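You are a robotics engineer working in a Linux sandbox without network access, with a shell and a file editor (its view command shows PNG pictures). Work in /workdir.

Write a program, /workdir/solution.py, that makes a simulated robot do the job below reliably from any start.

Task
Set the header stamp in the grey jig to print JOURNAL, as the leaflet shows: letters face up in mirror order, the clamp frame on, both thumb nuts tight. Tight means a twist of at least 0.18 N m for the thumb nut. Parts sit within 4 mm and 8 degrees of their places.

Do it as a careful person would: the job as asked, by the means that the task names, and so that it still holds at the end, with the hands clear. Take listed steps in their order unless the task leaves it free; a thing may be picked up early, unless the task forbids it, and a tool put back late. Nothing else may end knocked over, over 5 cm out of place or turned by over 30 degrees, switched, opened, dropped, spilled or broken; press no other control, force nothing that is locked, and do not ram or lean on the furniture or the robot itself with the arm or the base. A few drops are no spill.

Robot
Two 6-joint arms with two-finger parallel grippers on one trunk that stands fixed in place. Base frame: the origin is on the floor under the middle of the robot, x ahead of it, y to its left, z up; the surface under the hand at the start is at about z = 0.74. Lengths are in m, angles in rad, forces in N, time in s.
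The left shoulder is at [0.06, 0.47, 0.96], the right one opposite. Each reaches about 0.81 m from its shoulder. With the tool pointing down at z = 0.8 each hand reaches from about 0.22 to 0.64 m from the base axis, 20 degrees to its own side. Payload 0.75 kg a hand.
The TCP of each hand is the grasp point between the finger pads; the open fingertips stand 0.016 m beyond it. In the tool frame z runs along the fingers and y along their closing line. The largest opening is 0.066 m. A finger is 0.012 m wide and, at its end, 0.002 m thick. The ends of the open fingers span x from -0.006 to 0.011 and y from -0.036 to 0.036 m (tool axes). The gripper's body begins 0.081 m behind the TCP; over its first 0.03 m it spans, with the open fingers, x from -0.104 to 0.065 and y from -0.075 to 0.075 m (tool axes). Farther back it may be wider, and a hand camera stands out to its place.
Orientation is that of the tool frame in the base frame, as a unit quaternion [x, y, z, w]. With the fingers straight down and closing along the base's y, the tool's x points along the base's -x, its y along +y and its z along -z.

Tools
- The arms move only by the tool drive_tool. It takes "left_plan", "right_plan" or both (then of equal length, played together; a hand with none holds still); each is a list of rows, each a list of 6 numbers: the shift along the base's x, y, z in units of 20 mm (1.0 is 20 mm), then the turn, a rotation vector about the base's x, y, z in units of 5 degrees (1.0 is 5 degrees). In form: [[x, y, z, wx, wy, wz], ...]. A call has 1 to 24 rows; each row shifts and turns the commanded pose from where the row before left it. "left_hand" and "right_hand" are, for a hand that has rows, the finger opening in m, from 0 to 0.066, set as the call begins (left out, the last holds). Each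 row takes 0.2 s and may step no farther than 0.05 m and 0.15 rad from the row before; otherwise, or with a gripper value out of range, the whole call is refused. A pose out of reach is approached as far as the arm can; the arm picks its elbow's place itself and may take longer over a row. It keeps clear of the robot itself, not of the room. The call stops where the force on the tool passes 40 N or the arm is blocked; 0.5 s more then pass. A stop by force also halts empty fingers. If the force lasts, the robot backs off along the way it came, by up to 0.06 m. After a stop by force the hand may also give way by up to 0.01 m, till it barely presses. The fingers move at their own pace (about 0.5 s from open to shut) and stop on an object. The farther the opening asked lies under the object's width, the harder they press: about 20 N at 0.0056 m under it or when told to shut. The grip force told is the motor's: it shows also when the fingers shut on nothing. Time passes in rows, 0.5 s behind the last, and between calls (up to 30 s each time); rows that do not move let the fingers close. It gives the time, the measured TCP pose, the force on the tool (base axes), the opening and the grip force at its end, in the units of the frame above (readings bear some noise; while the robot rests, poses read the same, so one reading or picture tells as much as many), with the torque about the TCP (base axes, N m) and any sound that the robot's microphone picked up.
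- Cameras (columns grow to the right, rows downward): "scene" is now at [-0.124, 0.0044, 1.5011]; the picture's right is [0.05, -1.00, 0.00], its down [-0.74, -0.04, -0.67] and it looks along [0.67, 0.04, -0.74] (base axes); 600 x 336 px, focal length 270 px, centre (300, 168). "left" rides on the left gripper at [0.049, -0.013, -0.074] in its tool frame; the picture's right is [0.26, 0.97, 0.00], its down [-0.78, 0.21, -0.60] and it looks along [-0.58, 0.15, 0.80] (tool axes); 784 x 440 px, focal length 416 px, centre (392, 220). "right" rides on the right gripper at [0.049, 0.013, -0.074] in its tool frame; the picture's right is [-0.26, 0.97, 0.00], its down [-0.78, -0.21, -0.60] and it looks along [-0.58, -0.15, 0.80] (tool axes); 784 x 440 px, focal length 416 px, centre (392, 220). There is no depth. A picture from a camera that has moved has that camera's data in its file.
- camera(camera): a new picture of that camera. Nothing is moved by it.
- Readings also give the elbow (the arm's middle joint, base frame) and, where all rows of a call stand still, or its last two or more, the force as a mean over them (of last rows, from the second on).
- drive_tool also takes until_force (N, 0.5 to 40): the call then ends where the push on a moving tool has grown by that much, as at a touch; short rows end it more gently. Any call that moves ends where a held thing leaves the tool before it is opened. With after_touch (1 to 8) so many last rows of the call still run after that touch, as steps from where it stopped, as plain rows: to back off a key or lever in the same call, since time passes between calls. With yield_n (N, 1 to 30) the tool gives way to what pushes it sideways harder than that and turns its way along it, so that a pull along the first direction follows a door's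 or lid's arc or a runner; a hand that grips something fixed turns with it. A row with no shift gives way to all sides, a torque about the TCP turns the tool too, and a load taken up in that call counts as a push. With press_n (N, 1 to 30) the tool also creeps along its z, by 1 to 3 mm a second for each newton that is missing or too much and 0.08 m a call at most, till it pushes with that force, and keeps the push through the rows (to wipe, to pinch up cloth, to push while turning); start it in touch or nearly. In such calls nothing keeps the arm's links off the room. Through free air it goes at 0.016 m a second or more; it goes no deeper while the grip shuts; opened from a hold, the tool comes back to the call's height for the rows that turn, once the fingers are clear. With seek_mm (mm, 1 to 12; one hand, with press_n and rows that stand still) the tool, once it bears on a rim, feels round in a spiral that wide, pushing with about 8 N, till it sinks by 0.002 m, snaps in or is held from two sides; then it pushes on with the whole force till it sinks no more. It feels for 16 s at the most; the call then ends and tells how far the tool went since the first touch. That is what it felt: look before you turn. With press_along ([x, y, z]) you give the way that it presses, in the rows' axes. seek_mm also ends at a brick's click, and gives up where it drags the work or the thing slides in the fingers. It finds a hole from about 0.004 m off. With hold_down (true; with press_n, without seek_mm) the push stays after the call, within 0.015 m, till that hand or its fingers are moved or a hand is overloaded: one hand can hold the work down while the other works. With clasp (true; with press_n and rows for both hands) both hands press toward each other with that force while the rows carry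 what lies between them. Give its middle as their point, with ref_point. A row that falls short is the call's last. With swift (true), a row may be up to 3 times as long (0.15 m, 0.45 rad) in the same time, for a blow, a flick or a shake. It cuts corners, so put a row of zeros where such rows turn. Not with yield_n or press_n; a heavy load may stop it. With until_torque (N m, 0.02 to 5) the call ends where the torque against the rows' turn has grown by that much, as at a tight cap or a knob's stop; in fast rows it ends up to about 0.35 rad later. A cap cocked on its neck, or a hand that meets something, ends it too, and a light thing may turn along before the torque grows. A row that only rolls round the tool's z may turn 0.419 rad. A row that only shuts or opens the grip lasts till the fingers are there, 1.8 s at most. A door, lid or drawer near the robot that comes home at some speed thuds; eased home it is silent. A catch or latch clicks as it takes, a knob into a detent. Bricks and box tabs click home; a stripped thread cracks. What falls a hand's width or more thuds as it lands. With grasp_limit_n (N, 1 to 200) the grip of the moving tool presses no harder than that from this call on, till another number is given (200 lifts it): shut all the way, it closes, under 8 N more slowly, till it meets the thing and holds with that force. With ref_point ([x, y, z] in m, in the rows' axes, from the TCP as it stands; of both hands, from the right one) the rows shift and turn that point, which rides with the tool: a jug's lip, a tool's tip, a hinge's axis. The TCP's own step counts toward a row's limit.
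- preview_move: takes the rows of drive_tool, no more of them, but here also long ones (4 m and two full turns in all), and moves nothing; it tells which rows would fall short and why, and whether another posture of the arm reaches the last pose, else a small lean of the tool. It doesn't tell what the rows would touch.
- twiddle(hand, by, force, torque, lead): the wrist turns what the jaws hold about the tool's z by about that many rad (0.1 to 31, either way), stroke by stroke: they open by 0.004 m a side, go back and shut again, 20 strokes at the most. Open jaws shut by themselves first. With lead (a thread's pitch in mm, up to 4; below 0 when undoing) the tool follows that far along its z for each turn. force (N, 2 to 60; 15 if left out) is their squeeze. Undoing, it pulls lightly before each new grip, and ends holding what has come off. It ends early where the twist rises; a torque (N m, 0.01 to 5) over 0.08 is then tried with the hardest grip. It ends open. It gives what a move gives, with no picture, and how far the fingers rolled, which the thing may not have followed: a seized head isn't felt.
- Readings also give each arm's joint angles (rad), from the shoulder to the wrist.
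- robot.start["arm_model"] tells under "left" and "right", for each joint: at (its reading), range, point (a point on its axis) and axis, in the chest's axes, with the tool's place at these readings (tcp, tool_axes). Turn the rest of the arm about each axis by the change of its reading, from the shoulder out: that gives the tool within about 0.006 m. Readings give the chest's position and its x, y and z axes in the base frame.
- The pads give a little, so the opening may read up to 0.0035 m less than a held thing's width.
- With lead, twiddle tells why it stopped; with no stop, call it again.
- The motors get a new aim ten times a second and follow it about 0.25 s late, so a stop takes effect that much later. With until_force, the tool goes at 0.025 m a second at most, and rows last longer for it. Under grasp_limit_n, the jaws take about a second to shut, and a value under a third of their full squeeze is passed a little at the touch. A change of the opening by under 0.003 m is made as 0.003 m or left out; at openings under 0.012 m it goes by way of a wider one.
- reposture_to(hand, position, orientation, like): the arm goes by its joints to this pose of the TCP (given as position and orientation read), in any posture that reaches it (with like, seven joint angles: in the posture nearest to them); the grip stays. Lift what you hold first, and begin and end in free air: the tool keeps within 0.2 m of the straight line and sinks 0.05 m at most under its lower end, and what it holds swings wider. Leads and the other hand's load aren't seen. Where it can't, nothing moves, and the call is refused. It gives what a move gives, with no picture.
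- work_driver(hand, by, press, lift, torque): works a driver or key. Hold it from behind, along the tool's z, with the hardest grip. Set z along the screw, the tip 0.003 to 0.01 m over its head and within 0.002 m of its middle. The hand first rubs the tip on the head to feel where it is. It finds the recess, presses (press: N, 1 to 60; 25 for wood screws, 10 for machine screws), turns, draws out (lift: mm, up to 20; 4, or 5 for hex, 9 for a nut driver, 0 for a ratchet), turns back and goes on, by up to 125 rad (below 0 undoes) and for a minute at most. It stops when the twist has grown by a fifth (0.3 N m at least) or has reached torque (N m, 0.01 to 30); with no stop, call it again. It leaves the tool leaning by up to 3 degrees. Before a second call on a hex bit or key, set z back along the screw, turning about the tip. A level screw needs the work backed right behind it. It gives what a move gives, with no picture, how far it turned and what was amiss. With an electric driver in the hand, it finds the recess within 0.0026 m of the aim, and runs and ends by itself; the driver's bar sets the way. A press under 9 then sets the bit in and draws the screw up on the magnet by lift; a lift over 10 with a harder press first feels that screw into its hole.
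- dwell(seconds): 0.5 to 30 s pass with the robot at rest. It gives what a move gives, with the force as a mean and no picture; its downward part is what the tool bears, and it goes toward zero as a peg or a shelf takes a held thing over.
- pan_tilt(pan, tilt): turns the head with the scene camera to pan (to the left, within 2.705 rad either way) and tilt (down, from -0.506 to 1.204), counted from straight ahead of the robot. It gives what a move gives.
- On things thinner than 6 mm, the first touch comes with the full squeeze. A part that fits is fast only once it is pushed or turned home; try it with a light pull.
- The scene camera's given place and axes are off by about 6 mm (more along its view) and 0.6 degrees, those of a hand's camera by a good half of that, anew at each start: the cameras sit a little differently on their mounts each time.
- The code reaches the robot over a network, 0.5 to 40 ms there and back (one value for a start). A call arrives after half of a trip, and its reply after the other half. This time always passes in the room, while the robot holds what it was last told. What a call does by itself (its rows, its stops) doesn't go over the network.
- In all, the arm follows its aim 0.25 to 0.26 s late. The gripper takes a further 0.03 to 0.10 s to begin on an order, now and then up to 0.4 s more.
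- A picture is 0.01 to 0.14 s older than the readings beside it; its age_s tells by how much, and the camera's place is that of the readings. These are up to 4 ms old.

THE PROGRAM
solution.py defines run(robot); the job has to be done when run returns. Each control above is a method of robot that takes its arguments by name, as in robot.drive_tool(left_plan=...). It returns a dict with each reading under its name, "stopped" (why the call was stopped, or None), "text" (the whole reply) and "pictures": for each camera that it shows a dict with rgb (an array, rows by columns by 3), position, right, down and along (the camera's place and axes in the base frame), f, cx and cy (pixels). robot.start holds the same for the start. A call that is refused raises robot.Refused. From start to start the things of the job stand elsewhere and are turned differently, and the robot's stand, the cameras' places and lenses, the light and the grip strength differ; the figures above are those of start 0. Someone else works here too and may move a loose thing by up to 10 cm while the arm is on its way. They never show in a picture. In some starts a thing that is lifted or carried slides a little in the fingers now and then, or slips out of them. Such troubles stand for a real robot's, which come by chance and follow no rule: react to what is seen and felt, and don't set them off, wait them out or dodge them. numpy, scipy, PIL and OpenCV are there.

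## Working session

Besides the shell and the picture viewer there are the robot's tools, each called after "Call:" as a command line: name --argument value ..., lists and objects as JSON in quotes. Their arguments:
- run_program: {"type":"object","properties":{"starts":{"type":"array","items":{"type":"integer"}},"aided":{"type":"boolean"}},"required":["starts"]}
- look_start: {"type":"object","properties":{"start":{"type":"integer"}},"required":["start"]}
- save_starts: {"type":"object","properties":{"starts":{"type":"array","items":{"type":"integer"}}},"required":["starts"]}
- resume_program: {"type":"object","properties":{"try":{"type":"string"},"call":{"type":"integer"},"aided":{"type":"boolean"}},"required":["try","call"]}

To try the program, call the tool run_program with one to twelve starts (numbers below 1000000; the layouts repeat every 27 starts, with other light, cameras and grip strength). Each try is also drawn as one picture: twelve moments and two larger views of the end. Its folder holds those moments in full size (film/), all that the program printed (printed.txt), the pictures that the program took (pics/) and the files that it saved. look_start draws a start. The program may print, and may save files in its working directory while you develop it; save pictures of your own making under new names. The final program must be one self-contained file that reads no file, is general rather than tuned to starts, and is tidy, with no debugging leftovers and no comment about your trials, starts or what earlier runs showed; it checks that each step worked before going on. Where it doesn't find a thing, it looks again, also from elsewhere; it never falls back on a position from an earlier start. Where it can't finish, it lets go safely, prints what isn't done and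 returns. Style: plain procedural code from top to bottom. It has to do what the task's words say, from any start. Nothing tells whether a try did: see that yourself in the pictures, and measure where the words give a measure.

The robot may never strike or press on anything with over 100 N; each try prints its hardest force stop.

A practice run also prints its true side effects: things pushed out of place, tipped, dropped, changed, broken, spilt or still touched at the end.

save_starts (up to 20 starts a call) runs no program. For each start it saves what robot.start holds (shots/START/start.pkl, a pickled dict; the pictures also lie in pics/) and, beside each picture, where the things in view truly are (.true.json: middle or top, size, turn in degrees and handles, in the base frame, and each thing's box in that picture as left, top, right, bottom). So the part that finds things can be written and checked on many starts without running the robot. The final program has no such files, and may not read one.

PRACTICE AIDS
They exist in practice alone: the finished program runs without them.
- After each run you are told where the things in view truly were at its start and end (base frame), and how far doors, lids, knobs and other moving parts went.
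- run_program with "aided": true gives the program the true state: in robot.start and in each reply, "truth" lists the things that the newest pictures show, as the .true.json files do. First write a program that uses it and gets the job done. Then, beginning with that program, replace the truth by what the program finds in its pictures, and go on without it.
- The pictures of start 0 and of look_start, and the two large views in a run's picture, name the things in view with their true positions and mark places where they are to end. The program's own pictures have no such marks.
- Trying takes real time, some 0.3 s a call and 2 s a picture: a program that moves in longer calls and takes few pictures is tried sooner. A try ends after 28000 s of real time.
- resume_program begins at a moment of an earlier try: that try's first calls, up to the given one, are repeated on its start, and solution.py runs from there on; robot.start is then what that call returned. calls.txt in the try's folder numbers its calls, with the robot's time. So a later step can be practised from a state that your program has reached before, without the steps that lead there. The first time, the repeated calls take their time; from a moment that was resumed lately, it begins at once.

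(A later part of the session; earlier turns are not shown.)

```bash
cd /workdir && cat src/c_vision.py
```

```text
# ---------------------------------------------------------------- fitting shapes to pictures

def project(view, points):
    c = carry(inv(view.cam), points)
    return view.f * c[..., :2] / np.maximum(c[..., 2:], 1.0) + view.centre


def rays(view, pixels):
    pixels = np.asarray(pixels, float)
    return np.concatenate([(pixels - view.centre) / view.f, np.ones(pixels.shape[:-1] + (1,))], -1) @ view.cam[:3, :3].T


def on_level(view, pixels, z):
    d = rays(view, pixels)
    return view.cam[:3, 3] + d * ((z - view.cam[2, 3]) / np.minimum(d[..., 2], -1e-3))[..., None]


def sample(image, pixels):
    pixels = pixels.astype(np.float32)
    flat = pixels.reshape(len(pixels), -1, 2)
    out = cv2.remap(image, flat, None, cv2.INTER_LINEAR, borderMode=cv2.BORDER_REPLICATE)
    return out.reshape(pixels.shape[:-1] + image.shape[2:])


def in_view(view, pixels):
    u, v = np.round(pixels).astype(int).reshape(-1, 2).T
    h, w = view.free.shape
    ok = (u >= 2) & (u < w - 2) & (v >= 2) & (v < h - 2)
    ok[ok] = view.free[v[ok], u[ok]]
    return ok.reshape(pixels.shape[:-1])


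def cast(shape, T, eye, directions):
    """Where rays from the eye first meet a shape (inf where they miss), and its colour there."""
    o = carry(inv(T), eye)
    d = directions @ T[:3, :3]
    d = np.where(np.abs(d) < 1e-9, 1e-9, d)
    depth, colour = np.full(len(d), np.inf), np.zeros((len(d), 3))
    for low, high, radius, (top, side) in shape.solids:
        a, b = (low - o) / d, (high - o) / d
        near, far = np.minimum(a, b), np.maximum(a, b)
        if radius:
            e = o[:2] - (low + high)[:2] / 2
            aa, bb = (d[:, :2] ** 2).sum(1), d[:, :2] @ e
            square = bb ** 2 - aa * (e @ e - radius ** 2)
            root = np.sqrt(np.abs(square)) * np.sign(square)
            near[:, :2], far[:, :2] = ((-bb - root) / aa)[:, None], ((-bb + root) / aa)[:, None]
        enter = near.max(1)
        hit = (enter < far.min(1)) & (enter > 0) & (enter < depth)
        depth[hit] = enter[hit]
        colour[hit] = np.where((near[hit, 2] >= enter[hit])[:, None], top, side)
    for z, ink, paint in shape.prints:
        reach = (z - o[2]) / d[:, 2]
        cell = np.round((o[:2] + d[:, :2] * np.clip(reach, -1e4, 1e4)[:, None]) * INK + len(ink) / 2).astype(int)
        hit = (reach > 0) & (reach < depth) & ((cell >= 0) & (cell < len(ink))).all(1)
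        hit[hit] = ink[cell[hit, 1], cell[hit, 0]] > 0
        depth[hit], colour[hit] = reach[hit], paint
    return depth, colour


def seen_edges(view, shape, T, others=()):
    """The points on a shape's edges that the view can show, with their tangents, in the shape's axes."""
    eye = view.cam[:3, 3]
    shown = ((carry(inv(T), eye) - shape.points) * shape.facing).sum(1) >= 0
    points, tangents = [shape.points[shown]], [shape.tangents[shown]]
    for low, high, radius, _ in shape.solids:
        if radius:
            middle = (low + high) / 2
            e = (carry(inv(T), eye) - middle)[:2]
            for side in (-1, 1):
                a = np.arctan2(e[1], e[0]) + side * np.arccos(min(1.0, radius / (norm(e) + 1e-9)))
                z = np.arange(low[2] + 1, high[2] - 0.9, 1.5)
                points.append(np.outer(z, Z) + [middle[0] + radius * np.cos(a), middle[1] + radius * np.sin(a), 0])
                tangents.append(np.tile(Z, (len(z), 1)))
    points, tangents = np.vstack(points), np.vstack(tangents)
    world = carry(T, points)
    ok = in_view(view, project(view, world)) & (carry(inv(view.cam), world)[:, 2] > 25)
    points, tangents, d = points[ok], tangents[ok], world[ok] - eye
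    ok = np.ones(len(d), bool)
    for other, place in [(shape, T), *others]:
        ok &= cast(other, place, eye, d)[0] > 1 - 0.6 / norm(d)
    return points[ok], tangents[ok]


def edge_steps(view, T, points, tangents):
    """Pixels and normals of edge points, and how a step of the pose moves each along its normal."""
    world = carry(T, points)
    pixels = project(view, world)
    along = project(view, world + 0.2 * tangents @ T[:3, :3].T) - pixels
    along /= norm(along)[:, None] + 1e-9
    normals = np.c_[-along[:, 1], along[:, 0]]
    c = carry(inv(view.cam), world)
    slope = np.c_[normals, -(normals * c[:, :2]).sum(1) / c[:, 2]] * view.f / c[:, 2:] @ view.cam[:3, :3].T
    return pixels, normals, np.c_[slope, np.cross(world - T[:3, 3], slope)]


def nearest_edges(view, pixels, normals, reach):
    """For each point the offset to the likeliest picture edge along its normal, and that edge's weight."""
    offsets = np.arange(-np.ceil(reach) - 1, np.ceil(reach) + 1.1, 0.5)
    line = pixels[:, None] + offsets[None, :, None] * normals[:, None]
    across = np.c_[-normals[:, 1], normals[:, 0]][:, None]
    profile = sum(sample(view.tone, line + k * across) for k in (-1.5, 0, 1.5)) / 3
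    rise = norm(profile[:, 2:] - profile[:, :-2])
    offsets, inner = offsets[2:-2], rise[:, 1:-1]
    peak = (inner >= rise[:, :-2]) & (inner > rise[:, 2:]) & in_view(view, line[:, 2:-2])
    worth = peak * inner / (inner + 8 * view.grain) * np.exp(-0.5 * (offsets / (0.7 * reach)) ** 2)
    k, n = worth.argmax(1), np.arange(len(pixels))
    a, b, c = rise[n, k], rise[n, k + 1], rise[n, k + 2]
    found = offsets[k] + 0.25 * np.clip((a - c) / np.minimum(a - 2 * b + c, -1e-6), -1, 1)
    return found, np.where(worth[n, k] > 0, b ** 2 / (b ** 2 + (2.5 * view.grain) ** 2), 0)


def fit_edges(view, shape, T, guess, doubt, others=(), reaches=(5, 4, 3, 2.5, 2, 1.5, 1.5)):
    """Refines pose T so that the shape's edges lie on the picture's. guess and doubt are its prior."""
    prior = np.linalg.inv(doubt)
    fit = Bag(pose=T, score=0.0, count=0, known=np.zeros((6, 6)))
    for n, reach in enumerate(reaches):
        if n % 3 == 0:
            points, tangents = seen_edges(view, shape, fit.pose, others)
            if len(points) < 12:
                return Bag(pose=T, score=0.0, count=0, known=np.zeros((6, 6)))
        pixels, normals, J = edge_steps(view, fit.pose, points, tangents)
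        offset, strength = nearest_edges(view, pixels, normals, reach)
        step = np.zeros(6)
        for _ in range(4):
            rest = offset - J @ step
            w = strength / (1 + (rest / (0.4 * reach)) ** 2) ** 2 / (1 + reach ** 2 / 2)
            fit.known = J.T * w @ J
            step = np.linalg.solve(fit.known + prior, J.T @ (w * offset) - prior @ between(guess, fit.pose))
        fit.pose = moved(fit.pose, step)
        fit.score, fit.count = float(np.mean(strength * np.exp(-0.5 * (rest / 0.8) ** 2))), len(points)
    return fit


def painted(view, shape, T, others, ground):
    """Points spread over a shape's picture and a border round it, with the colours expected there."""
    outline = project(view, carry(T, shape.points))
    low, high = outline.min(0), outline.max(0)
    border = 0.12 * (high - low).min() + 3
    low, high = np.maximum(low - border, 0), np.minimum(high + border, view.free.shape[::-1])
    if (high - low).min() < 6:
        return np.zeros((0, 3)), np.zeros((0, 3))
    pixels = low + np.random.default_rng(0).random((2500, 2)) * (high - low)
    pixels = pixels[in_view(view, pixels)]
    eye, d = view.cam[:3, 3], rays(view, pixels)
    depth, colour = cast(shape, T, eye, d)
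    on = np.isfinite(depth)
    if on.sum() < 20:
        return np.zeros((0, 3)), np.zeros((0, 3))
    apart, nearest = cKDTree(pixels[on]).query(pixels)
    depth, colour[~on] = depth[on][nearest], ground if ground is not None else 0
    keep = on | ((apart < border) & (ground is not None))
    behind = np.full(len(d), np.inf)
    for other, place in others:
        reach, paint = cast(other, place, eye, d)
        keep &= ~on | (reach > depth)
        colour[~on & (reach < behind)] = paint[~on & (reach < behind)]
        behind = np.minimum(behind, reach)
    return carry(inv(T), eye + d * depth[:, None])[keep][:450], colour[keep][:450]


def channels(rgb):
    """Lightness, redness and yellowness on a logarithmic scale."""
    mix = np.array([[0.15, 1, 0.3], [0.25, -1, 0.7], [0.05, 0, -1]], np.float32)
    return np.log(np.asarray(rgb, np.float32) + 14) @ mix


def likeness(view, image, points, colours, poses):
    """How well the picture shows these colours at these points, for each pose (1 at best)."""
    pixels = project(view, np.einsum("hij,nj->hni", poses[:, :3, :3], points) + poses[:, None, :3, 3])
    w = in_view(view, pixels)[..., None].astype(np.float32)
    seen, wanted, n = sample(image, pixels), channels(colours)[None], w.sum(1, keepdims=True) + 1e-3
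    seen, wanted = w * (seen - (w * seen).sum(1, keepdims=True) / n), w * (wanted - (w * wanted).sum(1, keepdims=True) / n)
    size = np.sqrt((seen ** 2).sum((1, 2)) * (wanted ** 2).sum((1, 2))) + 1e-3
    return (seen * wanted).sum((1, 2)) / size * np.sqrt(w.mean((1, 2)))


def match_colours(view, shape, guess, doubt, others, ground):
    """Searches round the guess for the pose at which the shape's colours match the picture best."""
    rng = np.random.default_rng(1)
    prior, middle, width = np.linalg.inv(doubt), np.zeros(6), 1.5 * doubt
    for n, (count, blur) in enumerate(((900, 2), (350, 2), (250, 1), (200, 1), (200, 0), (200, 0))):
        if n % 2 == 0:
            points, colours = painted(view, shape, moved(guess, middle), others, ground)
            if len(points) < 40:
                return guess
        steps = middle + rng.standard_normal((count, 6)) @ np.linalg.cholesky(width).T
        poses = np.tile(guess, (count, 1, 1))
        poses[:, :3, 3] += steps[:, :3]
        poses[:, :3, :3] = Rotation.from_rotvec(steps[:, 3:]).as_matrix() @ guess[:3, :3]
        worth = likeness(view, view.colours[blur], points, colours, poses) - 0.002 * (steps @ prior * steps).sum(1)
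        best = steps[np.argsort(-worth)[:20]]
        weights = np.linspace(1, 0.2, 20) ** 2
        middle, width = np.average(best, 0, weights), 1.2 * np.cov(best.T, aweights=weights) + 0.03 * width
    return moved(guess, middle)


def locate(view, shape, guess, doubt, others=(), ground=WOOD, search=True):
    """The pose of a shape in a view, with how well its edges (score) and colours (alike) agree."""
    starts = [guess] + ([match_colours(view, shape, guess, doubt, others, ground)] if search else [])
    fits = [fit_edges(view, shape, T, guess, doubt, others) for T in starts]
    for fit in fits:
        points, colours = painted(view, shape, fit.pose, others, ground)
        fit.alike = float(likeness(view, view.colours[0], points, colours, fit.pose[None])[0]) if len(points) >= 40 else 0.0
    return max(fits, key=lambda fit: fit.score + fit.alike)


def finger_mask(view, tool, gap):
    """True where the fingers leave the view free."""
    hidden = np.zeros(view.rgb.shape[:2], np.uint8)
    for side in (-1, 1):
        for part in FINGER_PARTS:
            corners = project(view, carry(tool, (part + [0, gap / 2, 0]) * [1, side, 1]))
            cv2.fillConvexPoly(hidden, cv2.convexHull(np.round(np.clip(corners, -4000, 4000)).astype(np.int32)), 1)
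    return cv2.dilate(hidden, np.ones((7, 7), np.uint8)) == 0


def new_view(picture, cam):
    rgb = np.asarray(picture["rgb"], np.float32)
    view = Bag(rgb=rgb, cam=cam, f=picture["f"], centre=np.array([picture["cx"], picture["cy"]]) - 0.5)
    view.tone = cv2.GaussianBlur(np.sqrt(rgb + 8), (0, 0), 0.7)
    view.grain = max(0.035, float(np.median(norm(np.diff(view.tone[::3], axis=1)))))
    view.colours = [cv2.GaussianBlur(channels(rgb), (0, 0), blur) for blur in (1.0, 2.0, 4.0)]
    view.free = np.ones(rgb.shape[:2], bool)
    return view
```

```bash
cd /workdir && cat src/d_arms.py src/e_plan.py
```

```text
# ---------------------------------------------------------------- moving the soft arms
# A joint rests behind its aim, by gravity and against the way it last turned. So every exact move ends alike,
# coming down from above, and what it misses by is taken off the next aim.

DOWN = turn(Y, 180)
SINKING = np.array([-0.004, -0.006, -0.003, 0, 0, 0])
RISING = np.array([0.006, -0.034, -0.014, 0, 0, 0])
HALTED = np.array([0, -0.018, -0.007, 0, 0, 0])
WIDE, CLEAR = 66.0, TABLE + 80
HAND_ENDS = np.array([[x, y, z] for x, half, z in ((-6, 35, 16), (6, 35, 16), (65, 30, -61), (65, 60, -81), (-104, 45, -81),
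                                                   (-70, 75, -81), (40, 75, -81)) for y in (-half, half)], float)


def take_readings(world, reply):
    for arm in world.arms:
        turned = Rotation.from_quat(reply[arm.name + "_orientation"]).as_matrix()
        arm.q = joints(arm.shoulder, pose(1000 * np.array(reply[arm.name + "_position"]), turned))
        arm.gap = 1000 * reply[arm.name + "_finger_gap"]
        arm.twist = -turned[:, 2] @ reply[arm.name + "_wrist_torque"]


def tool_of(arm):
    return true_tool(arm, arm.q)


def holding(arm):
    return arm.gap > arm.width - 6


def reset_aim(arm):
    arm.aim = forward(arm.shoulder, arm.q + HALTED)


def rows_for(step):
    return max(norm(step[:3]) / 49, norm(step[3:]) / 0.147)


def drive(world, arm, steps, gap=None, pace=1.0, **options):
    """Moves the arm's aim by these steps. False where the robot stopped the move."""
    rows, aim = [], arm.aim
    for step in steps:
        count = int(rows_for(step) / pace) + 1
        rows += [(np.r_[step[:3] / 20, np.degrees(step[3:]) / 5] / count).tolist()] * count
        aim = moved(aim, step)
    fingers = {} if gap is None else {arm.name + "_hand": min(gap, WIDE) / 1000}
    for first in range(0, len(rows), 24):
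        reply = world.robot.drive_tool(**{arm.name + "_plan": rows[first:first + 24]}, **(fingers if first == 0 else {}), **options)
        take_readings(world, reply)
        if reply["stopped"]:
            reset_aim(arm)
            return False
    arm.aim = aim
    return True


def roll(world, arm, angle, **options):
    """Rolls the hand about the line of its fingers, in long rows where the robot takes them."""
    step = np.r_[0, 0, 0, angle * arm.aim[:3, 2]]
    try:
        return drive(world, arm, [step], pace=2.8, **options)
    except world.robot.Refused:
        return drive(world, arm, [step], **options)


def follow(world, arm, path, gap=None):
    """Aims the arm at these joint angles in turn."""
    aims = [arm.aim] + [forward(arm.shoulder, q) for q in path]
    return drive(world, arm, [between(a, b) for a, b in zip(aims, aims[1:])], gap)


def set_fingers(world, arm, gap):
    drive(world, arm, [np.zeros(6)], gap)


def lowest(arm, tool):
    ends = HAND_ENDS if arm.load is None else np.vstack([HAND_ENDS, carry(arm.grip, arm.load.shape.points)])
    return carry(tool, ends)[:, 2].min()


def aloft(arm, tool):
    return moved(tool, max(0.0, CLEAR - lowest(arm, tool)) * Z)


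def drawn_back(tool):
    """Where the hand may turn without coming near what stands at the back of the table."""
    return moved(tool, min(0.0, 570 - tool[0, 3]) * X)


def lift_path(arm, height):
    rises = [rise for rise in (2, 12, 32) if rise < height - 2] + [height]
    return [read_joints(arm, moved(tool_of(arm), rise * Z)) + RISING for rise in rises]


def last_stretch(arm, tool):
    """Aims that bring the tool down to a pose with shoulder and elbow both sinking, however far the arm is stretched."""
    wrist = carry(tool, -HAND * Z)
    lifted = read_joints(arm, tool) - [0, 11 / norm(wrist - arm.shoulder), 0.01, 0, 0, 0]
    rise = carry(true_tool(arm, lifted), -HAND * Z) - wrist
    leads = ((1, RISING), (0.8, RISING * [1, 0.5, 1, 0, 0, 0]), (0.5, SINKING), (0.2, SINKING), (0, SINKING))
    return [read_joints(arm, moved(tool, share * rise)) + lead for share, lead in leads]


def learn_miss(arm, tool, gain):
    """Allows in further aims for what the hand has missed this pose by."""
    miss = between(forward(arm.shoulder, read_joints(arm, tool)), forward(arm.shoulder, arm.q))
    arm.aim = moved(arm.aim, gain * miss)


def travel(world, arm, tool, gap=None):
    """Goes up, over all that stands on the table, and from above to a true pose of the tool."""
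    now, above = tool_of(arm), aloft(arm, moved(tool, 14 * Z))
    path = lift_path(arm, aloft(arm, now)[2, 3] - now[2, 3])
    if norm(between(now, tool)[3:]) > 0.3 or norm((tool - now)[:2, 3]) > 60:
        a, b = read_joints(arm, drawn_back(aloft(arm, now))), read_joints(arm, drawn_back(above))
        fine = [read_joints(arm, aloft(arm, drawn_back(true_tool(arm, q)))) + RISING for q in np.linspace(a, b, 150)]
        for q, onward in zip(fine, fine[1:]):
            if rows_for(between(forward(arm.shoulder, path[-1]), forward(arm.shoulder, onward))) > 0.98:
                path.append(q)
    if above[2, 3] > tool[2, 3] + 16:
        path.append(read_joints(arm, above) + RISING)
    arrived = follow(world, arm, path + last_stretch(arm, tool), gap)
    if arrived:
        learn_miss(arm, tool, 0.9)
    return arrived


def park(world, arm):
    place = pose((300, 0.85 * arm.shoulder[1], 980), DOWN)
    if norm(between(tool_of(arm), place)[:3]) > 45:
        travel(world, arm, place)


def height_play(arm, tool):
    """How many times more than usual the hand's height scatters, where the arm is nearly stretched."""
    return float(np.clip(0.65 / (read_joints(arm, tool)[2] - BENT), 1, 2))


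def line_up(world, arm, grip, goal, tolerance, length=0.0, gap=None):
    """Comes down, anew if need be, till the pose `grip` (in the tool's axes) meets its goal; length weighs the yaw."""
    tool, held_up = goal @ inv(grip), 0
    play = height_play(arm, tool)
    for attempt in range(6):
        rise = lift_path(arm, 2) if tool_of(arm)[2, 3] < tool[2, 3] + 8 else []
        if not follow(world, arm, rise + last_stretch(arm, tool), gap if attempt == 0 else None):
            return False
        miss = between(goal, tool_of(arm) @ grip)
        held_up += miss[2] > 6 * play
        if held_up > 1:
            return False
        learn_miss(arm, tool, 0.85 if norm(miss[:3]) > 5 * play else 0.6)
        if norm(miss[:2]) + length * abs(miss[5]) < tolerance * (1 + 0.15 * attempt) and abs(miss[2]) < 2.5 * play:
            return True
    return False


def sink(world, arm, grip, goal):
    """Goes on down to the goal. Gives the height over it at which the pose `grip` stays."""
    now = tool_of(arm) @ grip
    count = int(max(0.0, now[2, 3] - goal[2, 3]) / 4.5) + 1
    heights = np.linspace(now[2, 3] - goal[2, 3], 0, count + 1)[1:]
    follow(world, arm, [read_joints(arm, moved(goal, height * Z) @ inv(grip)) + SINKING for height in heights])
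    return (tool_of(arm) @ grip)[2, 3] - goal[2, 3]


def swing(world, arm, tool, shifts):
    """Swings the fingers round a pose by the wrist alone, which sticks far less than the arm."""
    wrist, aims = carry(tool, -HAND * Z), []
    for x, y, yaw in shifts:
        R = Rotation.from_rotvec(np.cross(tool[:3, 2], (x, y, 0)) / HAND + np.radians(yaw) * tool[:3, 2]).as_matrix() @ tool[:3, :3]
        aims.append(read_joints(arm, pose(wrist + HAND * R[:, 2], R)) + SINKING)
    follow(world, arm, aims)


def work_down(world, arm, goal, enough):
    """Sinks the held part, wiggling it where it is held up, till it is within `enough` of the goal's height."""
    for reach in (0, 2, 3.5):
        if reach:
            turns = np.linspace(0, 4 * np.pi, 15)
            circles = np.c_[reach * np.cos(turns), reach * np.sin(turns), 0.35 * reach * np.sin(1.5 * turns)]
            swing(world, arm, moved(goal, -reach * Z) @ inv(arm.grip), [*circles, np.zeros(3)])
        else:
            sink(world, arm, arm.grip, goal)
        if not holding(arm):
            break
        if (tool_of(arm) @ arm.grip)[2, 3] - goal[2, 3] < enough:
            return True
    return False


# ---------------------------------------------------------------- choosing grips

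CORNER, CELLS, COARSE = np.array([150.0, -640.0]), (700, 1280), 4
LIMITS = np.array([[-2.6, -1.2, BENT + 0.26, -2.9, 0.25, -2.95], [2.6, 1.205, 2.6, 2.9, 2.12, 2.95]])
EASE = np.array([0.3, 0.08, 0.5, 0.3, 0.3, 0.4])
OPENING, PAD, DETOUR = 15.0, 11.0, 7.0


def finger_points(rises):
    """Points round a finger, and for each how much of the spare opening it takes."""
    rows = [(x, y, 16 - d, spare) for d in rises for x in (-6 - 0.2 * d, 0, 6 + 0.33 * d)
            for y, spare in ((-1, 0), (0, 0.5), (0, 1), (2 + 0.31 * d, 1))]
    return np.array(rows, float)


TIPS, KNUCKLES = finger_points((0, 4, 8, 12, 16, 22)), finger_points((34, 48, 62, 76))
PALM = np.array([[x, y, -81] for x in np.linspace(-104, 65, 11) for y in np.linspace(-75, 75, 9)
                 if abs(y) < 76 + min(0, x + 70, 40 - x) * 0.8] + [[65, y, -61] for y in (-30, -10, 10, 30)], float)


def grip_at(point, closing, tilt, roll=0):
    """The tool's pose with its pads on a point: closing line turned from y, rolled off the level, tool tilted about it."""
    R = turn(Z, closing) @ turn(X, roll) @ turn(Y, tilt) @ DOWN
    return pose(np.array(point, float) - PAD * R[:, 2], R)


def over_tips(tilt):
    return 5 * np.cos(np.radians(tilt)) + 6 * abs(np.sin(np.radians(tilt)))


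def new_part(name, shape, grips, symmetry, fuss):
    """grips: (tool pose, width held, effort); fuss: the lean of the tool, in degrees, that begins to matter at the stamp."""
    tools, widths, efforts = map(np.array, zip(*grips))
    turns = np.array([pose(R=turn(Z, 360 * k / symmetry)) for k in range(symmetry)])
    return Bag(name=name, shape=shape, tools=tools, widths=widths, efforts=efforts, turns=turns, fuss=fuss,
               pose=None, last=None, goal=None, done=False)


def new_parts():
    parts, tilts = {}, range(-180, 180, 5)
    for letter in WORD:
        grips = [(grip_at((0, y, 25), closing, tilt), 20, (y / 4) ** 2)
                 for closing in (-90, 90) for tilt in tilts for y in (-4, -2, 0, 1, 2, 3, 4, 5)]
        grips += [(grip_at((0, 0, z), closing, tilt), WIDTH[letter], 2) for closing in (0, 180) for tilt in tilts for z in (12, 24)]
        parts[letter] = new_part(letter, LETTERS[letter], grips, 1, 16)
    grips = [(grip_at((0, y, 1.5 + over_tips(tilt)), 90, tilt), 40, (y / 18) ** 2)
             for tilt in range(-42, 43, 3) for y in range(-80, 81, 10)]
    grips += [(grip_at((np.sign(tilt), side * 81.9, 1.5 + over_tips(tilt)), 0, tilt), 48.2, 4) for tilt in range(-36, 37, 3) for side in SIDES]
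    parts["frame"] = new_part("frame", FRAME, grips, 2, 20)
    grips = [(grip_at((0, 0, 3.2 + over_tips(tilt)), 0, tilt), NUT_WIDTH, 0) for tilt in [*range(-44, 45, 2), -1, 1]]
    for name in ("first nut", "second nut"):
        parts[name] = new_part(name, NUT, grips, 36, 16)
    return parts


def cells(points):
    return np.clip((points[..., :2] - CORNER).astype(int), 0, np.array(CELLS) - 1)


def standing(world, but=None):
    """The shapes and poses of all that is known to stand on the table."""
    return [(STAMP, world.stamp.pose)] + [(p.shape, p.pose) for p in world.parts.values() if p.pose is not None and p is not but]


def height_maps(world, part):
    """Heights over the table of all but one part, grown sideways by 1, 4, 7 and 16 mm."""
    covered = cv2.resize((~world.bare).astype(np.uint8), CELLS[::-1], interpolation=cv2.INTER_NEAREST)
    heights = (11.0 * covered - 7 * cv2.erode(covered, np.ones((29, 29), np.uint8))).astype(np.float32)
    for shape, T in standing(world, part) + world.rests:
        for low, high, radius, _ in shape.solids:
            outline = (low + high)[:2] / 2 + radius * ROUND if radius else [(x, y) for x in (low[0], high[0]) for y in (low[1], high[1])]
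            corners = carry(T, [(*xy, z) for xy in outline for z in (low[2], high[2] + 2 * (shape is not NUT and bool(shape.prints)))])
            inside = np.zeros(CELLS, np.uint8)
            cv2.fillConvexPoly(inside, cv2.convexHull(cells(corners)[:, ::-1].astype(np.int32)), 1)
            heights[inside > 0] = np.maximum(heights[inside > 0], corners[:, 2].max() - TABLE)
    back = max(world.stamp.pose[0, 3] + 200, 0 if part.pose is None else part.pose[0, 3] + 45)
    heights = np.maximum(heights, 4 * (CORNER[0] + np.arange(CELLS[0], dtype=np.float32)[:, None] - np.float32(back)))
    return [cv2.dilate(heights, cv2.getStructuringElement(cv2.MORPH_ELLIPSE, (2 * r + 1,) * 2)) for r in (1, 4, 7, 16)]


def strain(arm, tools):
    """How near tool poses bring the arm to its limits; inf beyond them."""
    q = read_joints(arm, tools)
    room = np.minimum(q - LIMITS[0], LIMITS[1] - q)
    return np.where(room.min(-1) > 0, 3 * (np.maximum(0, 1 - room / EASE) ** 2).sum(-1), np.inf)


def clearance(heights, tools, points):
    placed = points @ tools[:, :3, :3].transpose(0, 2, 1) + tools[:, None, :3, 3]
    i = cells(placed)
    return (placed[..., 2] - TABLE - heights[i[..., 0], i[..., 1]]).min(1)


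def both_fingers(points, widths):
    one = points[:, :3] + (widths[:, None] + OPENING * points[:, 3])[..., None] / 2 * Y
    return np.concatenate([one, one * [1, -1, 1]], 1)


def grip_costs(arm, part, place, tools, widths, maps):
    """For each symmetry of a part at a place and each grip: how awkward it is; inf where the hand can't be there."""
    tools = place @ part.turns[:, None] @ tools
    lean = np.degrees(np.arccos(np.clip(-tools[..., 2, 2], -1, 1)))
    costs = np.where(lean < 48, strain(arm, tools) + (lean / 28) ** 2, np.inf)
    ok = np.isfinite(costs)
    if ok.any():
        tools, widths = tools[ok], np.broadcast_to(widths, ok.shape)[ok]
        tips = both_fingers(TIPS, widths)
        body = np.concatenate([both_fingers(KNUCKLES, widths), np.broadcast_to(PALM, (len(tools), *PALM.shape))], 1)
        free = (clearance(maps[0], tools, tips) > 0.2) & (clearance(maps[2], tools, body) > 3)
        tight = 1.0 * (clearance(maps[1], tools, tips) < 0.2) + np.clip((16 - clearance(maps[3], tools, body)) / 6, 0, 3)
        costs[ok] += np.where(free, tight, np.inf)
    return costs


def free_spots(world, part, maps):
    """Poses on the bare table, with room all round, where a part can be put down to be taken anew."""
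    room = cv2.distanceTransform((maps[0] < 1).astype(np.uint8), cv2.DIST_L2, 5)
    x, y = np.meshgrid(np.arange(290.0, 470, 15), np.arange(-260.0, 261, 15))
    points, spots = np.c_[x.ravel(), y.ravel(), np.full(x.size, TABLE)], []
    axis = np.outer(np.linspace(-1, 1, 7), Y) * max(0, part.shape.points[:, 1].max() - 20)
    for yaw in range(0, 360 // len(part.turns), 30):
        i = cells(points[:, None] + axis @ turn(Z, yaw).T)
        least = room[i[..., 0], i[..., 1]].min(1)
        worth = np.where(least > 34, np.minimum(least, 65) - norm(points[:, :2] - [370, 0]) / 8, -np.inf)
        for _ in range(3):
            best = worth.argmax()
            if np.isfinite(worth[best]):
                spots.append(pose(points[best], turn(Z, yaw)))
            worth[norm(points - points[best]) < 70] = -np.inf
    return spots


def cheapest_way(world, part, maps, tools, widths, beginnings, leeway, direct=True):
    """The best of these grips and where to take the part with it: to its goal, or first to a free spot."""
    def at_goal(arm, tools, widths):
        lean = np.degrees(np.arccos(np.clip(-tools[:, 2, 2], -1, 1)))
        return grip_costs(arm, part, part.goal @ pose(leeway), tools, widths, maps) + (lean / part.fuss) ** 2

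    def consider(best, arm, place, costs, final):
        total = beginnings[arm.name].min(0) + costs.min(0)
        k = total.argmin()
        if total[k] >= best.cost:
            return best
        return Bag(cost=total[k], arm=arm, width=widths[k], final=final, place=place @ part.turns[costs[:, k].argmin()],
                   grip=inv(part.turns[beginnings[arm.name][:, k].argmin()] @ tools[k]))

    best, arms = Bag(cost=np.inf), [arm for arm in world.arms if np.isfinite(beginnings[arm.name]).any()]
    for arm in arms if direct else ():
        best = consider(best, arm, part.goal, at_goal(arm, tools, widths), True)
    if best.cost > DETOUR and arms:
        endings = [at_goal(arm, part.tools, part.widths).min(0) + part.efforts for arm in world.arms]
        for spot in free_spots(world, part, maps):
            onward = min((grip_costs(arm, part, spot, part.tools[ok], part.widths[ok], maps) + ending[ok]).min(initial=np.inf)
                         for arm, ending in zip(world.arms, endings) for ok in [np.isfinite(ending)])
            for arm in arms:
                costs = grip_costs(arm, part, moved(spot, leeway[2] * Z), tools, widths, maps)
                best = consider(best, arm, spot, costs + onward + DETOUR, False)
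    return best


def plan_pick(world, part):
    maps = height_maps(world, part)
    picks = {arm.name: grip_costs(arm, part, part.pose, part.tools, part.widths, maps) + part.efforts for arm in world.arms}
    ok = np.isfinite(np.vstack(list(picks.values()))).any(0)
    return cheapest_way(world, part, maps, part.tools[ok], part.widths[ok], {name: c[:, ok] for name, c in picks.items()}, Z)


def plan_place(world, arm, direct):
    holding = {other.name: np.full((1, 1), 0 if other is arm else np.inf) for other in world.arms}
    leeway = (0, 2.5 * (arm.load.name in WORD), 3.5)
    return cheapest_way(world, arm.load, height_maps(world, arm.load), inv(arm.grip)[None], np.array([arm.width]), holding, leeway, direct)
```

```bash
cd /workdir && cat src/f_find.py
```

```text
# ---------------------------------------------------------------- looking and finding

GROUND = np.stack(np.meshgrid(*[CORNER[k] + COARSE * (np.arange(CELLS[k] // COARSE) + 0.5) for k in (0, 1)], [TABLE],
                              indexing="ij"), -1)[:, :, 0]
REST = Bag(solids=[box(28, 125, (-14, -10), BEECH)] + [box(28, (s * 66, s * 78), (-10, 0), BEECH) for s in SIDES], prints=())


def camera_pose(picture):
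    axes = np.array([picture["right"], picture["down"], picture["along"]], float).T
    return pose(1000 * np.array(picture["position"]), Rotation.from_matrix(axes).as_matrix())


def grid_poses(xs, ys, z, yaws):
    spots = np.array([(x, y, z) for x in xs for y in ys], float)
    poses = np.repeat([pose(R=turn(Z, yaw)) for yaw in yaws], len(spots), 0)
    poses[:, :3, 3] = np.tile(spots, (len(yaws), 1))
    return poses


def scan(view, shape, poses, count, away=()):
    """The few poses, well apart, at which a shape's colours match a distant view best."""
    middle = pose(poses[:, :3, 3].mean(0))
    points, colours = (a[:220] for a in painted(view, shape, middle, (), WOOD))
    worth = np.concatenate([likeness(view, view.colours[0], points, colours, poses[k:k + 2000]) for k in range(0, len(poses), 2000)])
    found = []
    for T in away:
        worth[(np.abs(carry(inv(T), poses[:, :3, 3])[:, :2]) < (48, 200)).all(1)] = -1
    for _ in range(count):
        found.append(poses[worth.argmax()])
        worth[norm(poses[:, :3, 3] - found[-1][:3, 3]) < 45] = -1
    return found


def overview(world):
    for arm in world.arms:
        park(world, arm)
    world.robot.pan_tilt(pan=0.0, tilt=0.9)
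    picture = world.robot.camera(camera="scene")["pictures"]["scene"]
    return new_view(picture, camera_pose(picture))


def sight_stamp(world, arm, view):
    """Where the view shows enough of the stamp, learns from it where the arm truly stands."""
    others = standing(world)[1:] + ([] if arm.load is None else [(arm.load.shape, tool_of(arm) @ arm.grip)])
    if len(seen_edges(view, STAMP, world.stamp.pose, others)[0]) < 110:
        return False
    J = stamp_steps(world, arm, arm.q)
    doubt = J @ world.doubt @ J.T + spread(0.6, 0.25)
    fit = locate(view, STAMP, world.stamp.pose, doubt, others, search=np.trace(doubt[:3, :3]) > 6)
    fit = fit_edges(view, STAMP, fit.pose, fit.pose, doubt + spread(1, 0.5), others, (2, 1.5, 1.5))
    if fit.score < 0.55:
        return False
    known = np.linalg.inv(np.linalg.inv(2 * fit.known + 1e-4 * np.eye(6)) + spread(0.2, 0.08))
    world.sights.append(Bag(arm=arm, q=arm.q, pose=inv(view.cam) @ fit.pose, known=known, misfit=0))
    calibrate(world)
    return True


def look(world, arm):
    view = new_view(world.robot.camera(camera=arm.name)["pictures"][arm.name], true_camera(arm, arm.q))
    view.free = finger_mask(view, tool_of(arm), arm.gap)
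    view.sighted = sight_stamp(world, arm, view)
    view.cam = true_camera(arm, arm.q)
    view.free = finger_mask(view, tool_of(arm), arm.gap)
    return view


def make_way(world, arm):
    for other in world.arms:
        if other is not arm:
            park(world, other)


def look_at(world, arm, point, distance, yaw, lean=0):
    """Looks at a point between the open fingers, with the hand turned about as wished and within easy reach."""
    wish = turn(Z, -SHOULDER_SIDE[arm.name] * yaw) @ turn(Y, lean) @ DOWN
    steps = np.radians([(a, b, c) for a in range(-40, 41, 8) for b in range(-40, 41, 8) for c in range(-90, 91, 15)])
    tools = np.tile(np.eye(4), (len(steps), 1, 1))
    tools[:, :3, :3] = Rotation.from_rotvec(steps * [1, 1, 0]).as_matrix() @ Rotation.from_rotvec(steps * Z).as_matrix() @ wish
    eye = arm.mount[:3, 3]
    tools[:, :3, 3] = point - tools[:, :3, :3] @ (eye + distance * (12 * Z - eye) / norm(12 * Z - eye))
    low = (tools[:, 2, :3] @ HAND_ENDS.T).min(1) + tools[:, 2, 3]
    tools[:, 2, 3] += np.maximum(0, CLEAR - low)
    costs = (strain(arm, tools) + (steps ** 2) @ [6, 6, 1.5] + np.maximum(0, CLEAR - low) / 15
             + np.maximum(0, np.abs(tools[:, 0, 3] - 420) - 160) / 5)
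    if not np.isfinite(costs.min()):
        return None
    make_way(world, arm)
    travel(world, arm, tools[costs.argmin()], WIDE)
    return look(world, arm)


def nearer_arm(world, point):
    return min(world.arms, key=lambda arm: norm(point - arm.shoulder))


def find_stamp(world):
    """Finds the stamp in the head's view, and lets each hand learn its errors by looking at it from several sides."""
    scene = overview(world)
    for guess in scan(scene, STAMP, grid_poses(range(360, 620, 5), range(-280, 280, 7), TABLE, (-8, 0, 8)), 3):
        world.stamp, world.sights = Bag(first=guess, pose=guess), []
        for arm in world.arms:
            arm.errors = np.zeros(15)
        calibrate(world)
        if all(learn_arm(world, arm) for arm in world.arms):
            return True
    return False


def learn_arm(world, arm):
    side, seen = SHOULDER_SIDE[arm.name], 0
    for n, (y, distance, yaw, lean) in enumerate(((0, 310, 45, 0), (20, 280, 0, 0), (20, 220, 90, 0), (70, 170, -90, 20), (30, 170, 90, -10),
                                                  (60, 180, 0, -10), (0, 250, 70, 10), (40, 220, -40, 10), (40, 200, 120, 0))):
        if seen >= 6 or n - seen > 3:
            break
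        view = look_at(world, arm, carry(world.stamp.pose, (0, side * y, FLOOR)), distance, yaw, lean)
        seen += view is not None and view.sighted
    return seen >= 4


def refind(world, view, part, doubt, search=False):
    """Measures a part anew near its known pose. False where the view doesn't show it there."""
    for wide in ([True] if search else [False, True]):
        fit = locate(view, part.shape, part.pose, doubt * (4 if wide and not search else 1), standing(world, part),
                     None if part.name in WORD else WOOD, wide)
        if fit.count >= 30 and fit.score > 0.5 and fit.alike > 0.5:
            part.pose = fit.pose
            return True
    return False


def blobs(view, mask, z, areas):
    """The middles, at height z, of the patches of a mask whose areas (mm²) lie within bounds."""
    count, _, stats, middles = cv2.connectedComponentsWithStats((mask & view.free).astype(np.uint8))
    places = on_level(view, middles[1:], z)
    depth = carry(inv(view.cam), places)[:, 2]
    area = stats[1:, cv2.CC_STAT_AREA] * (depth / view.f) ** 2
    return places[(area > areas[0]) & (area < areas[1]) & (depth < 480) & (places[:, 0] < 770) & (np.abs(places[:, 1]) < 560)]


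def face_colours(letter):
    """Points on a letter's face and round it, with their colours."""
    points = np.array([(x, y, 33) for x in np.arange(-11, 11.1, 1.1) for y in np.arange(-11, 11.1, 1.1)])
    ink = cv2.blur(LETTERS[letter].prints[0][1].astype(np.float32), (5, 5))
    red = sample(ink, (points[:, None, :2] + 10) * INK)
    plate = (np.abs(points[:, :2]) < (9.75, WIDTH[letter] / 2 - 0.2)).all(1)[:, None]
    return points, np.where(plate, red * RED + (1 - red) * WHITE[0], (120, 125, 120))


def read_letter(view, place):
    """The likeliest letters, with their poses, for a red patch."""
    guesses, near = [], np.arange(-3, 3.1, 1.5)
    poses = grid_poses(place[0] + near, place[1] + near, place[2] - 33, range(-180, 180, 12))
    for letter in WORD:
        worth = likeness(view, view.colours[0], *face_colours(letter), poses) + 0.02 * poses[:, 0, 0]
        for _ in range(2 if letter == "O" else 1):
            best = worth.argmax()
            guesses.append((worth[best], letter, poses[best]))
            worth[np.abs(poses[:, :2, 0] @ poses[best, :2, 0]) > 0.6] = -1
    return sorted(guesses, key=lambda guess: -guess[0])[:2]


def explained(view, place, parts, z):
    """Whether the patch at a place belongs to one of these parts, whose middles lie z over their undersides."""
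    return any(norm(on_level(view, project(view, carry(p.pose, z * Z)), place[2]) - place) < 9 for p in parts if p.pose is not None)


def notice(world, view):
    """Takes note of letters and nuts that the view shows at new places."""
    colours, loose = view.colours[0], np.diag(np.r_[2.5, 2.5, 2.5, 0.01, 0.01, 0.1] ** 2)
    wood = np.median(colours[view.free & (colours[..., 2] > 0.15)], 0) if (colours[..., 2] > 0.15).mean() > 0.1 else channels(WOOD)
    for place in blobs(view, colours[..., 1] > wood[1] + 0.38, TABLE + 35, (30, 240)):
        if explained(view, place, [world.parts[letter] for letter in WORD], 33):
            continue
        fits = [(locate(view, LETTERS[letter], T, loose, standing(world, world.parts[letter]), None, False), letter)
                for worth, letter, T in read_letter(view, place) if worth > 0.5]
        fits = [(fit, letter) for fit, letter in fits if fit.count >= 50 and fit.alike > 0.6 and fit.score + fit.alike > 1.36]
        if fits:
            fit, letter = max(fits, key=lambda entry: entry[0].score + 2 * entry[0].alike)
            part = world.parts[letter]
            if not part.done:
                before = part.pose if part.pose is not None else part.last
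                backwards = letter in "NO" and before is not None and fit.pose[:2, 0] @ before[:2, 0] < 0
                part.pose = fit.pose @ pose(R=turn(Z, 180 * backwards))
    nuts = [part for part in world.parts.values() if part.shape is NUT]
    for place in blobs(view, colours[..., 2] > wood[2] + 0.28, TABLE + 10, (200, 900)):
        missing = [nut for nut in nuts if nut.pose is None]
        if not missing or explained(view, place, nuts, 10) or (np.abs(carry(inv(world.stamp.pose), place)[:2]) < (40, 125)).all():
            continue
        fit = locate(view, NUT, pose(place - 10 * Z), np.diag(np.r_[3, 3, 1, 0.01, 0.01, 0.01] ** 2), standing(world))
        if fit.count >= 70 and fit.score > 0.5 and fit.alike > 0.6:
            missing[0].pose = fit.pose


def chart(world, view, reach):
    """Marks the bare table that a view shows within reach of its camera. Gives where it shows the table at all."""
    pixels = project(view, GROUND)
    shown = in_view(view, pixels) & (norm(GROUND - view.cam[:3, 3]) < reach)
    rgb = sample(cv2.blur(view.rgb, (3, 3)), pixels)
    world.bare |= shown & (rgb[..., 0] > 1.22 * rgb[..., 2] + 4)
    return shown


def survey(world):
    """The head's view, set right by the stamp, and how much the table's places stand out in it."""
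    scene = overview(world)
    fit = locate(scene, STAMP, world.stamp.pose, spread(8, 0.05), standing(world)[1:])
    scene.cam = moved(scene.cam, between(fit.pose, world.stamp.pose)[:3])
    chart(world, scene, 1200)
    plain = channels(cv2.medianBlur(scene.rgb.astype(np.uint8), 13))
    contrast = np.clip(norm(cv2.GaussianBlur(channels(scene.rgb) - plain, (0, 0), 0.8)) * 12 - 1, 0, 1)
    return scene, sample(cv2.dilate(contrast, np.ones((3, 3), np.uint8)), project(scene, GROUND + 10 * Z))


def search(world, parts, views):
    """Looks closely at what stands out on the table, first near where the parts last were, till they are found."""
    scene, weight = survey(world)
    for shape, T in standing(world) + world.rests:
        weight[(np.abs(carry(inv(T), GROUND)[..., :2]) < np.abs(shape.solids[0][1][:2]).clip(15) + 15).all(-1)] *= 0.1
    weight = (weight + 0.01) * ((np.abs(GROUND[..., 0] - 480) < 235) & (np.abs(GROUND[..., 1] - world.stamp.pose[1, 3]) < 400))
    for part in parts:
        if part.pose is None and part.last is not None:
            weight *= 0.2 + np.exp(-(norm(GROUND - part.last[:3, 3]) / 120) ** 2)
    side = 0
    for n in range(views):
        if all(part.pose is not None for part in parts):
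            break
        blurred = cv2.GaussianBlur(weight, (0, 0), 30 / COARSE) * np.where(side * GROUND[..., 1] > 0, 4, 1)
        point = GROUND.reshape(-1, 3)[blurred.argmax()]
        arm = nearer_arm(world, point)
        view, side = look_at(world, arm, point, 260, (20, 60, -20, 90)[n % 4], 12), SHOULDER_SIDE[arm.name]
        weight[norm(GROUND - point) < 45] *= 0.4
        if view is not None:
            notice(world, view)
            weight[cv2.erode(chart(world, view, 400).astype(np.uint8), np.ones((11, 11), np.uint8)) > 0] *= 0.05
    return all(part.pose is not None for part in parts)


def find_frame(world):
    frame = world.parts["frame"]
    poses = grid_poses(range(260, 700, 7), world.stamp.pose[1, 3] + np.arange(-260, 261, 10), TABLE + 8, range(-90, 90, 7))
    for guess in scan(survey(world)[0], FRAME, poses, 3, [world.stamp.pose]):
        for yaw in (20, 60):
            view = look_at(world, nearer_arm(world, guess[:3, 3]), guess[:3, 3], 270, yaw, 5)
            frame.pose = guess
            if view is not None and refind(world, view, frame, np.diag(np.r_[12, 12, 7, 0.02, 0.02, 0.08] ** 2), True):
                if not world.rests and frame.pose[2, 3] > TABLE + 8:
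                    world.rests.append((REST, frame.pose))
                return True
            frame.pose = None
    return False
```

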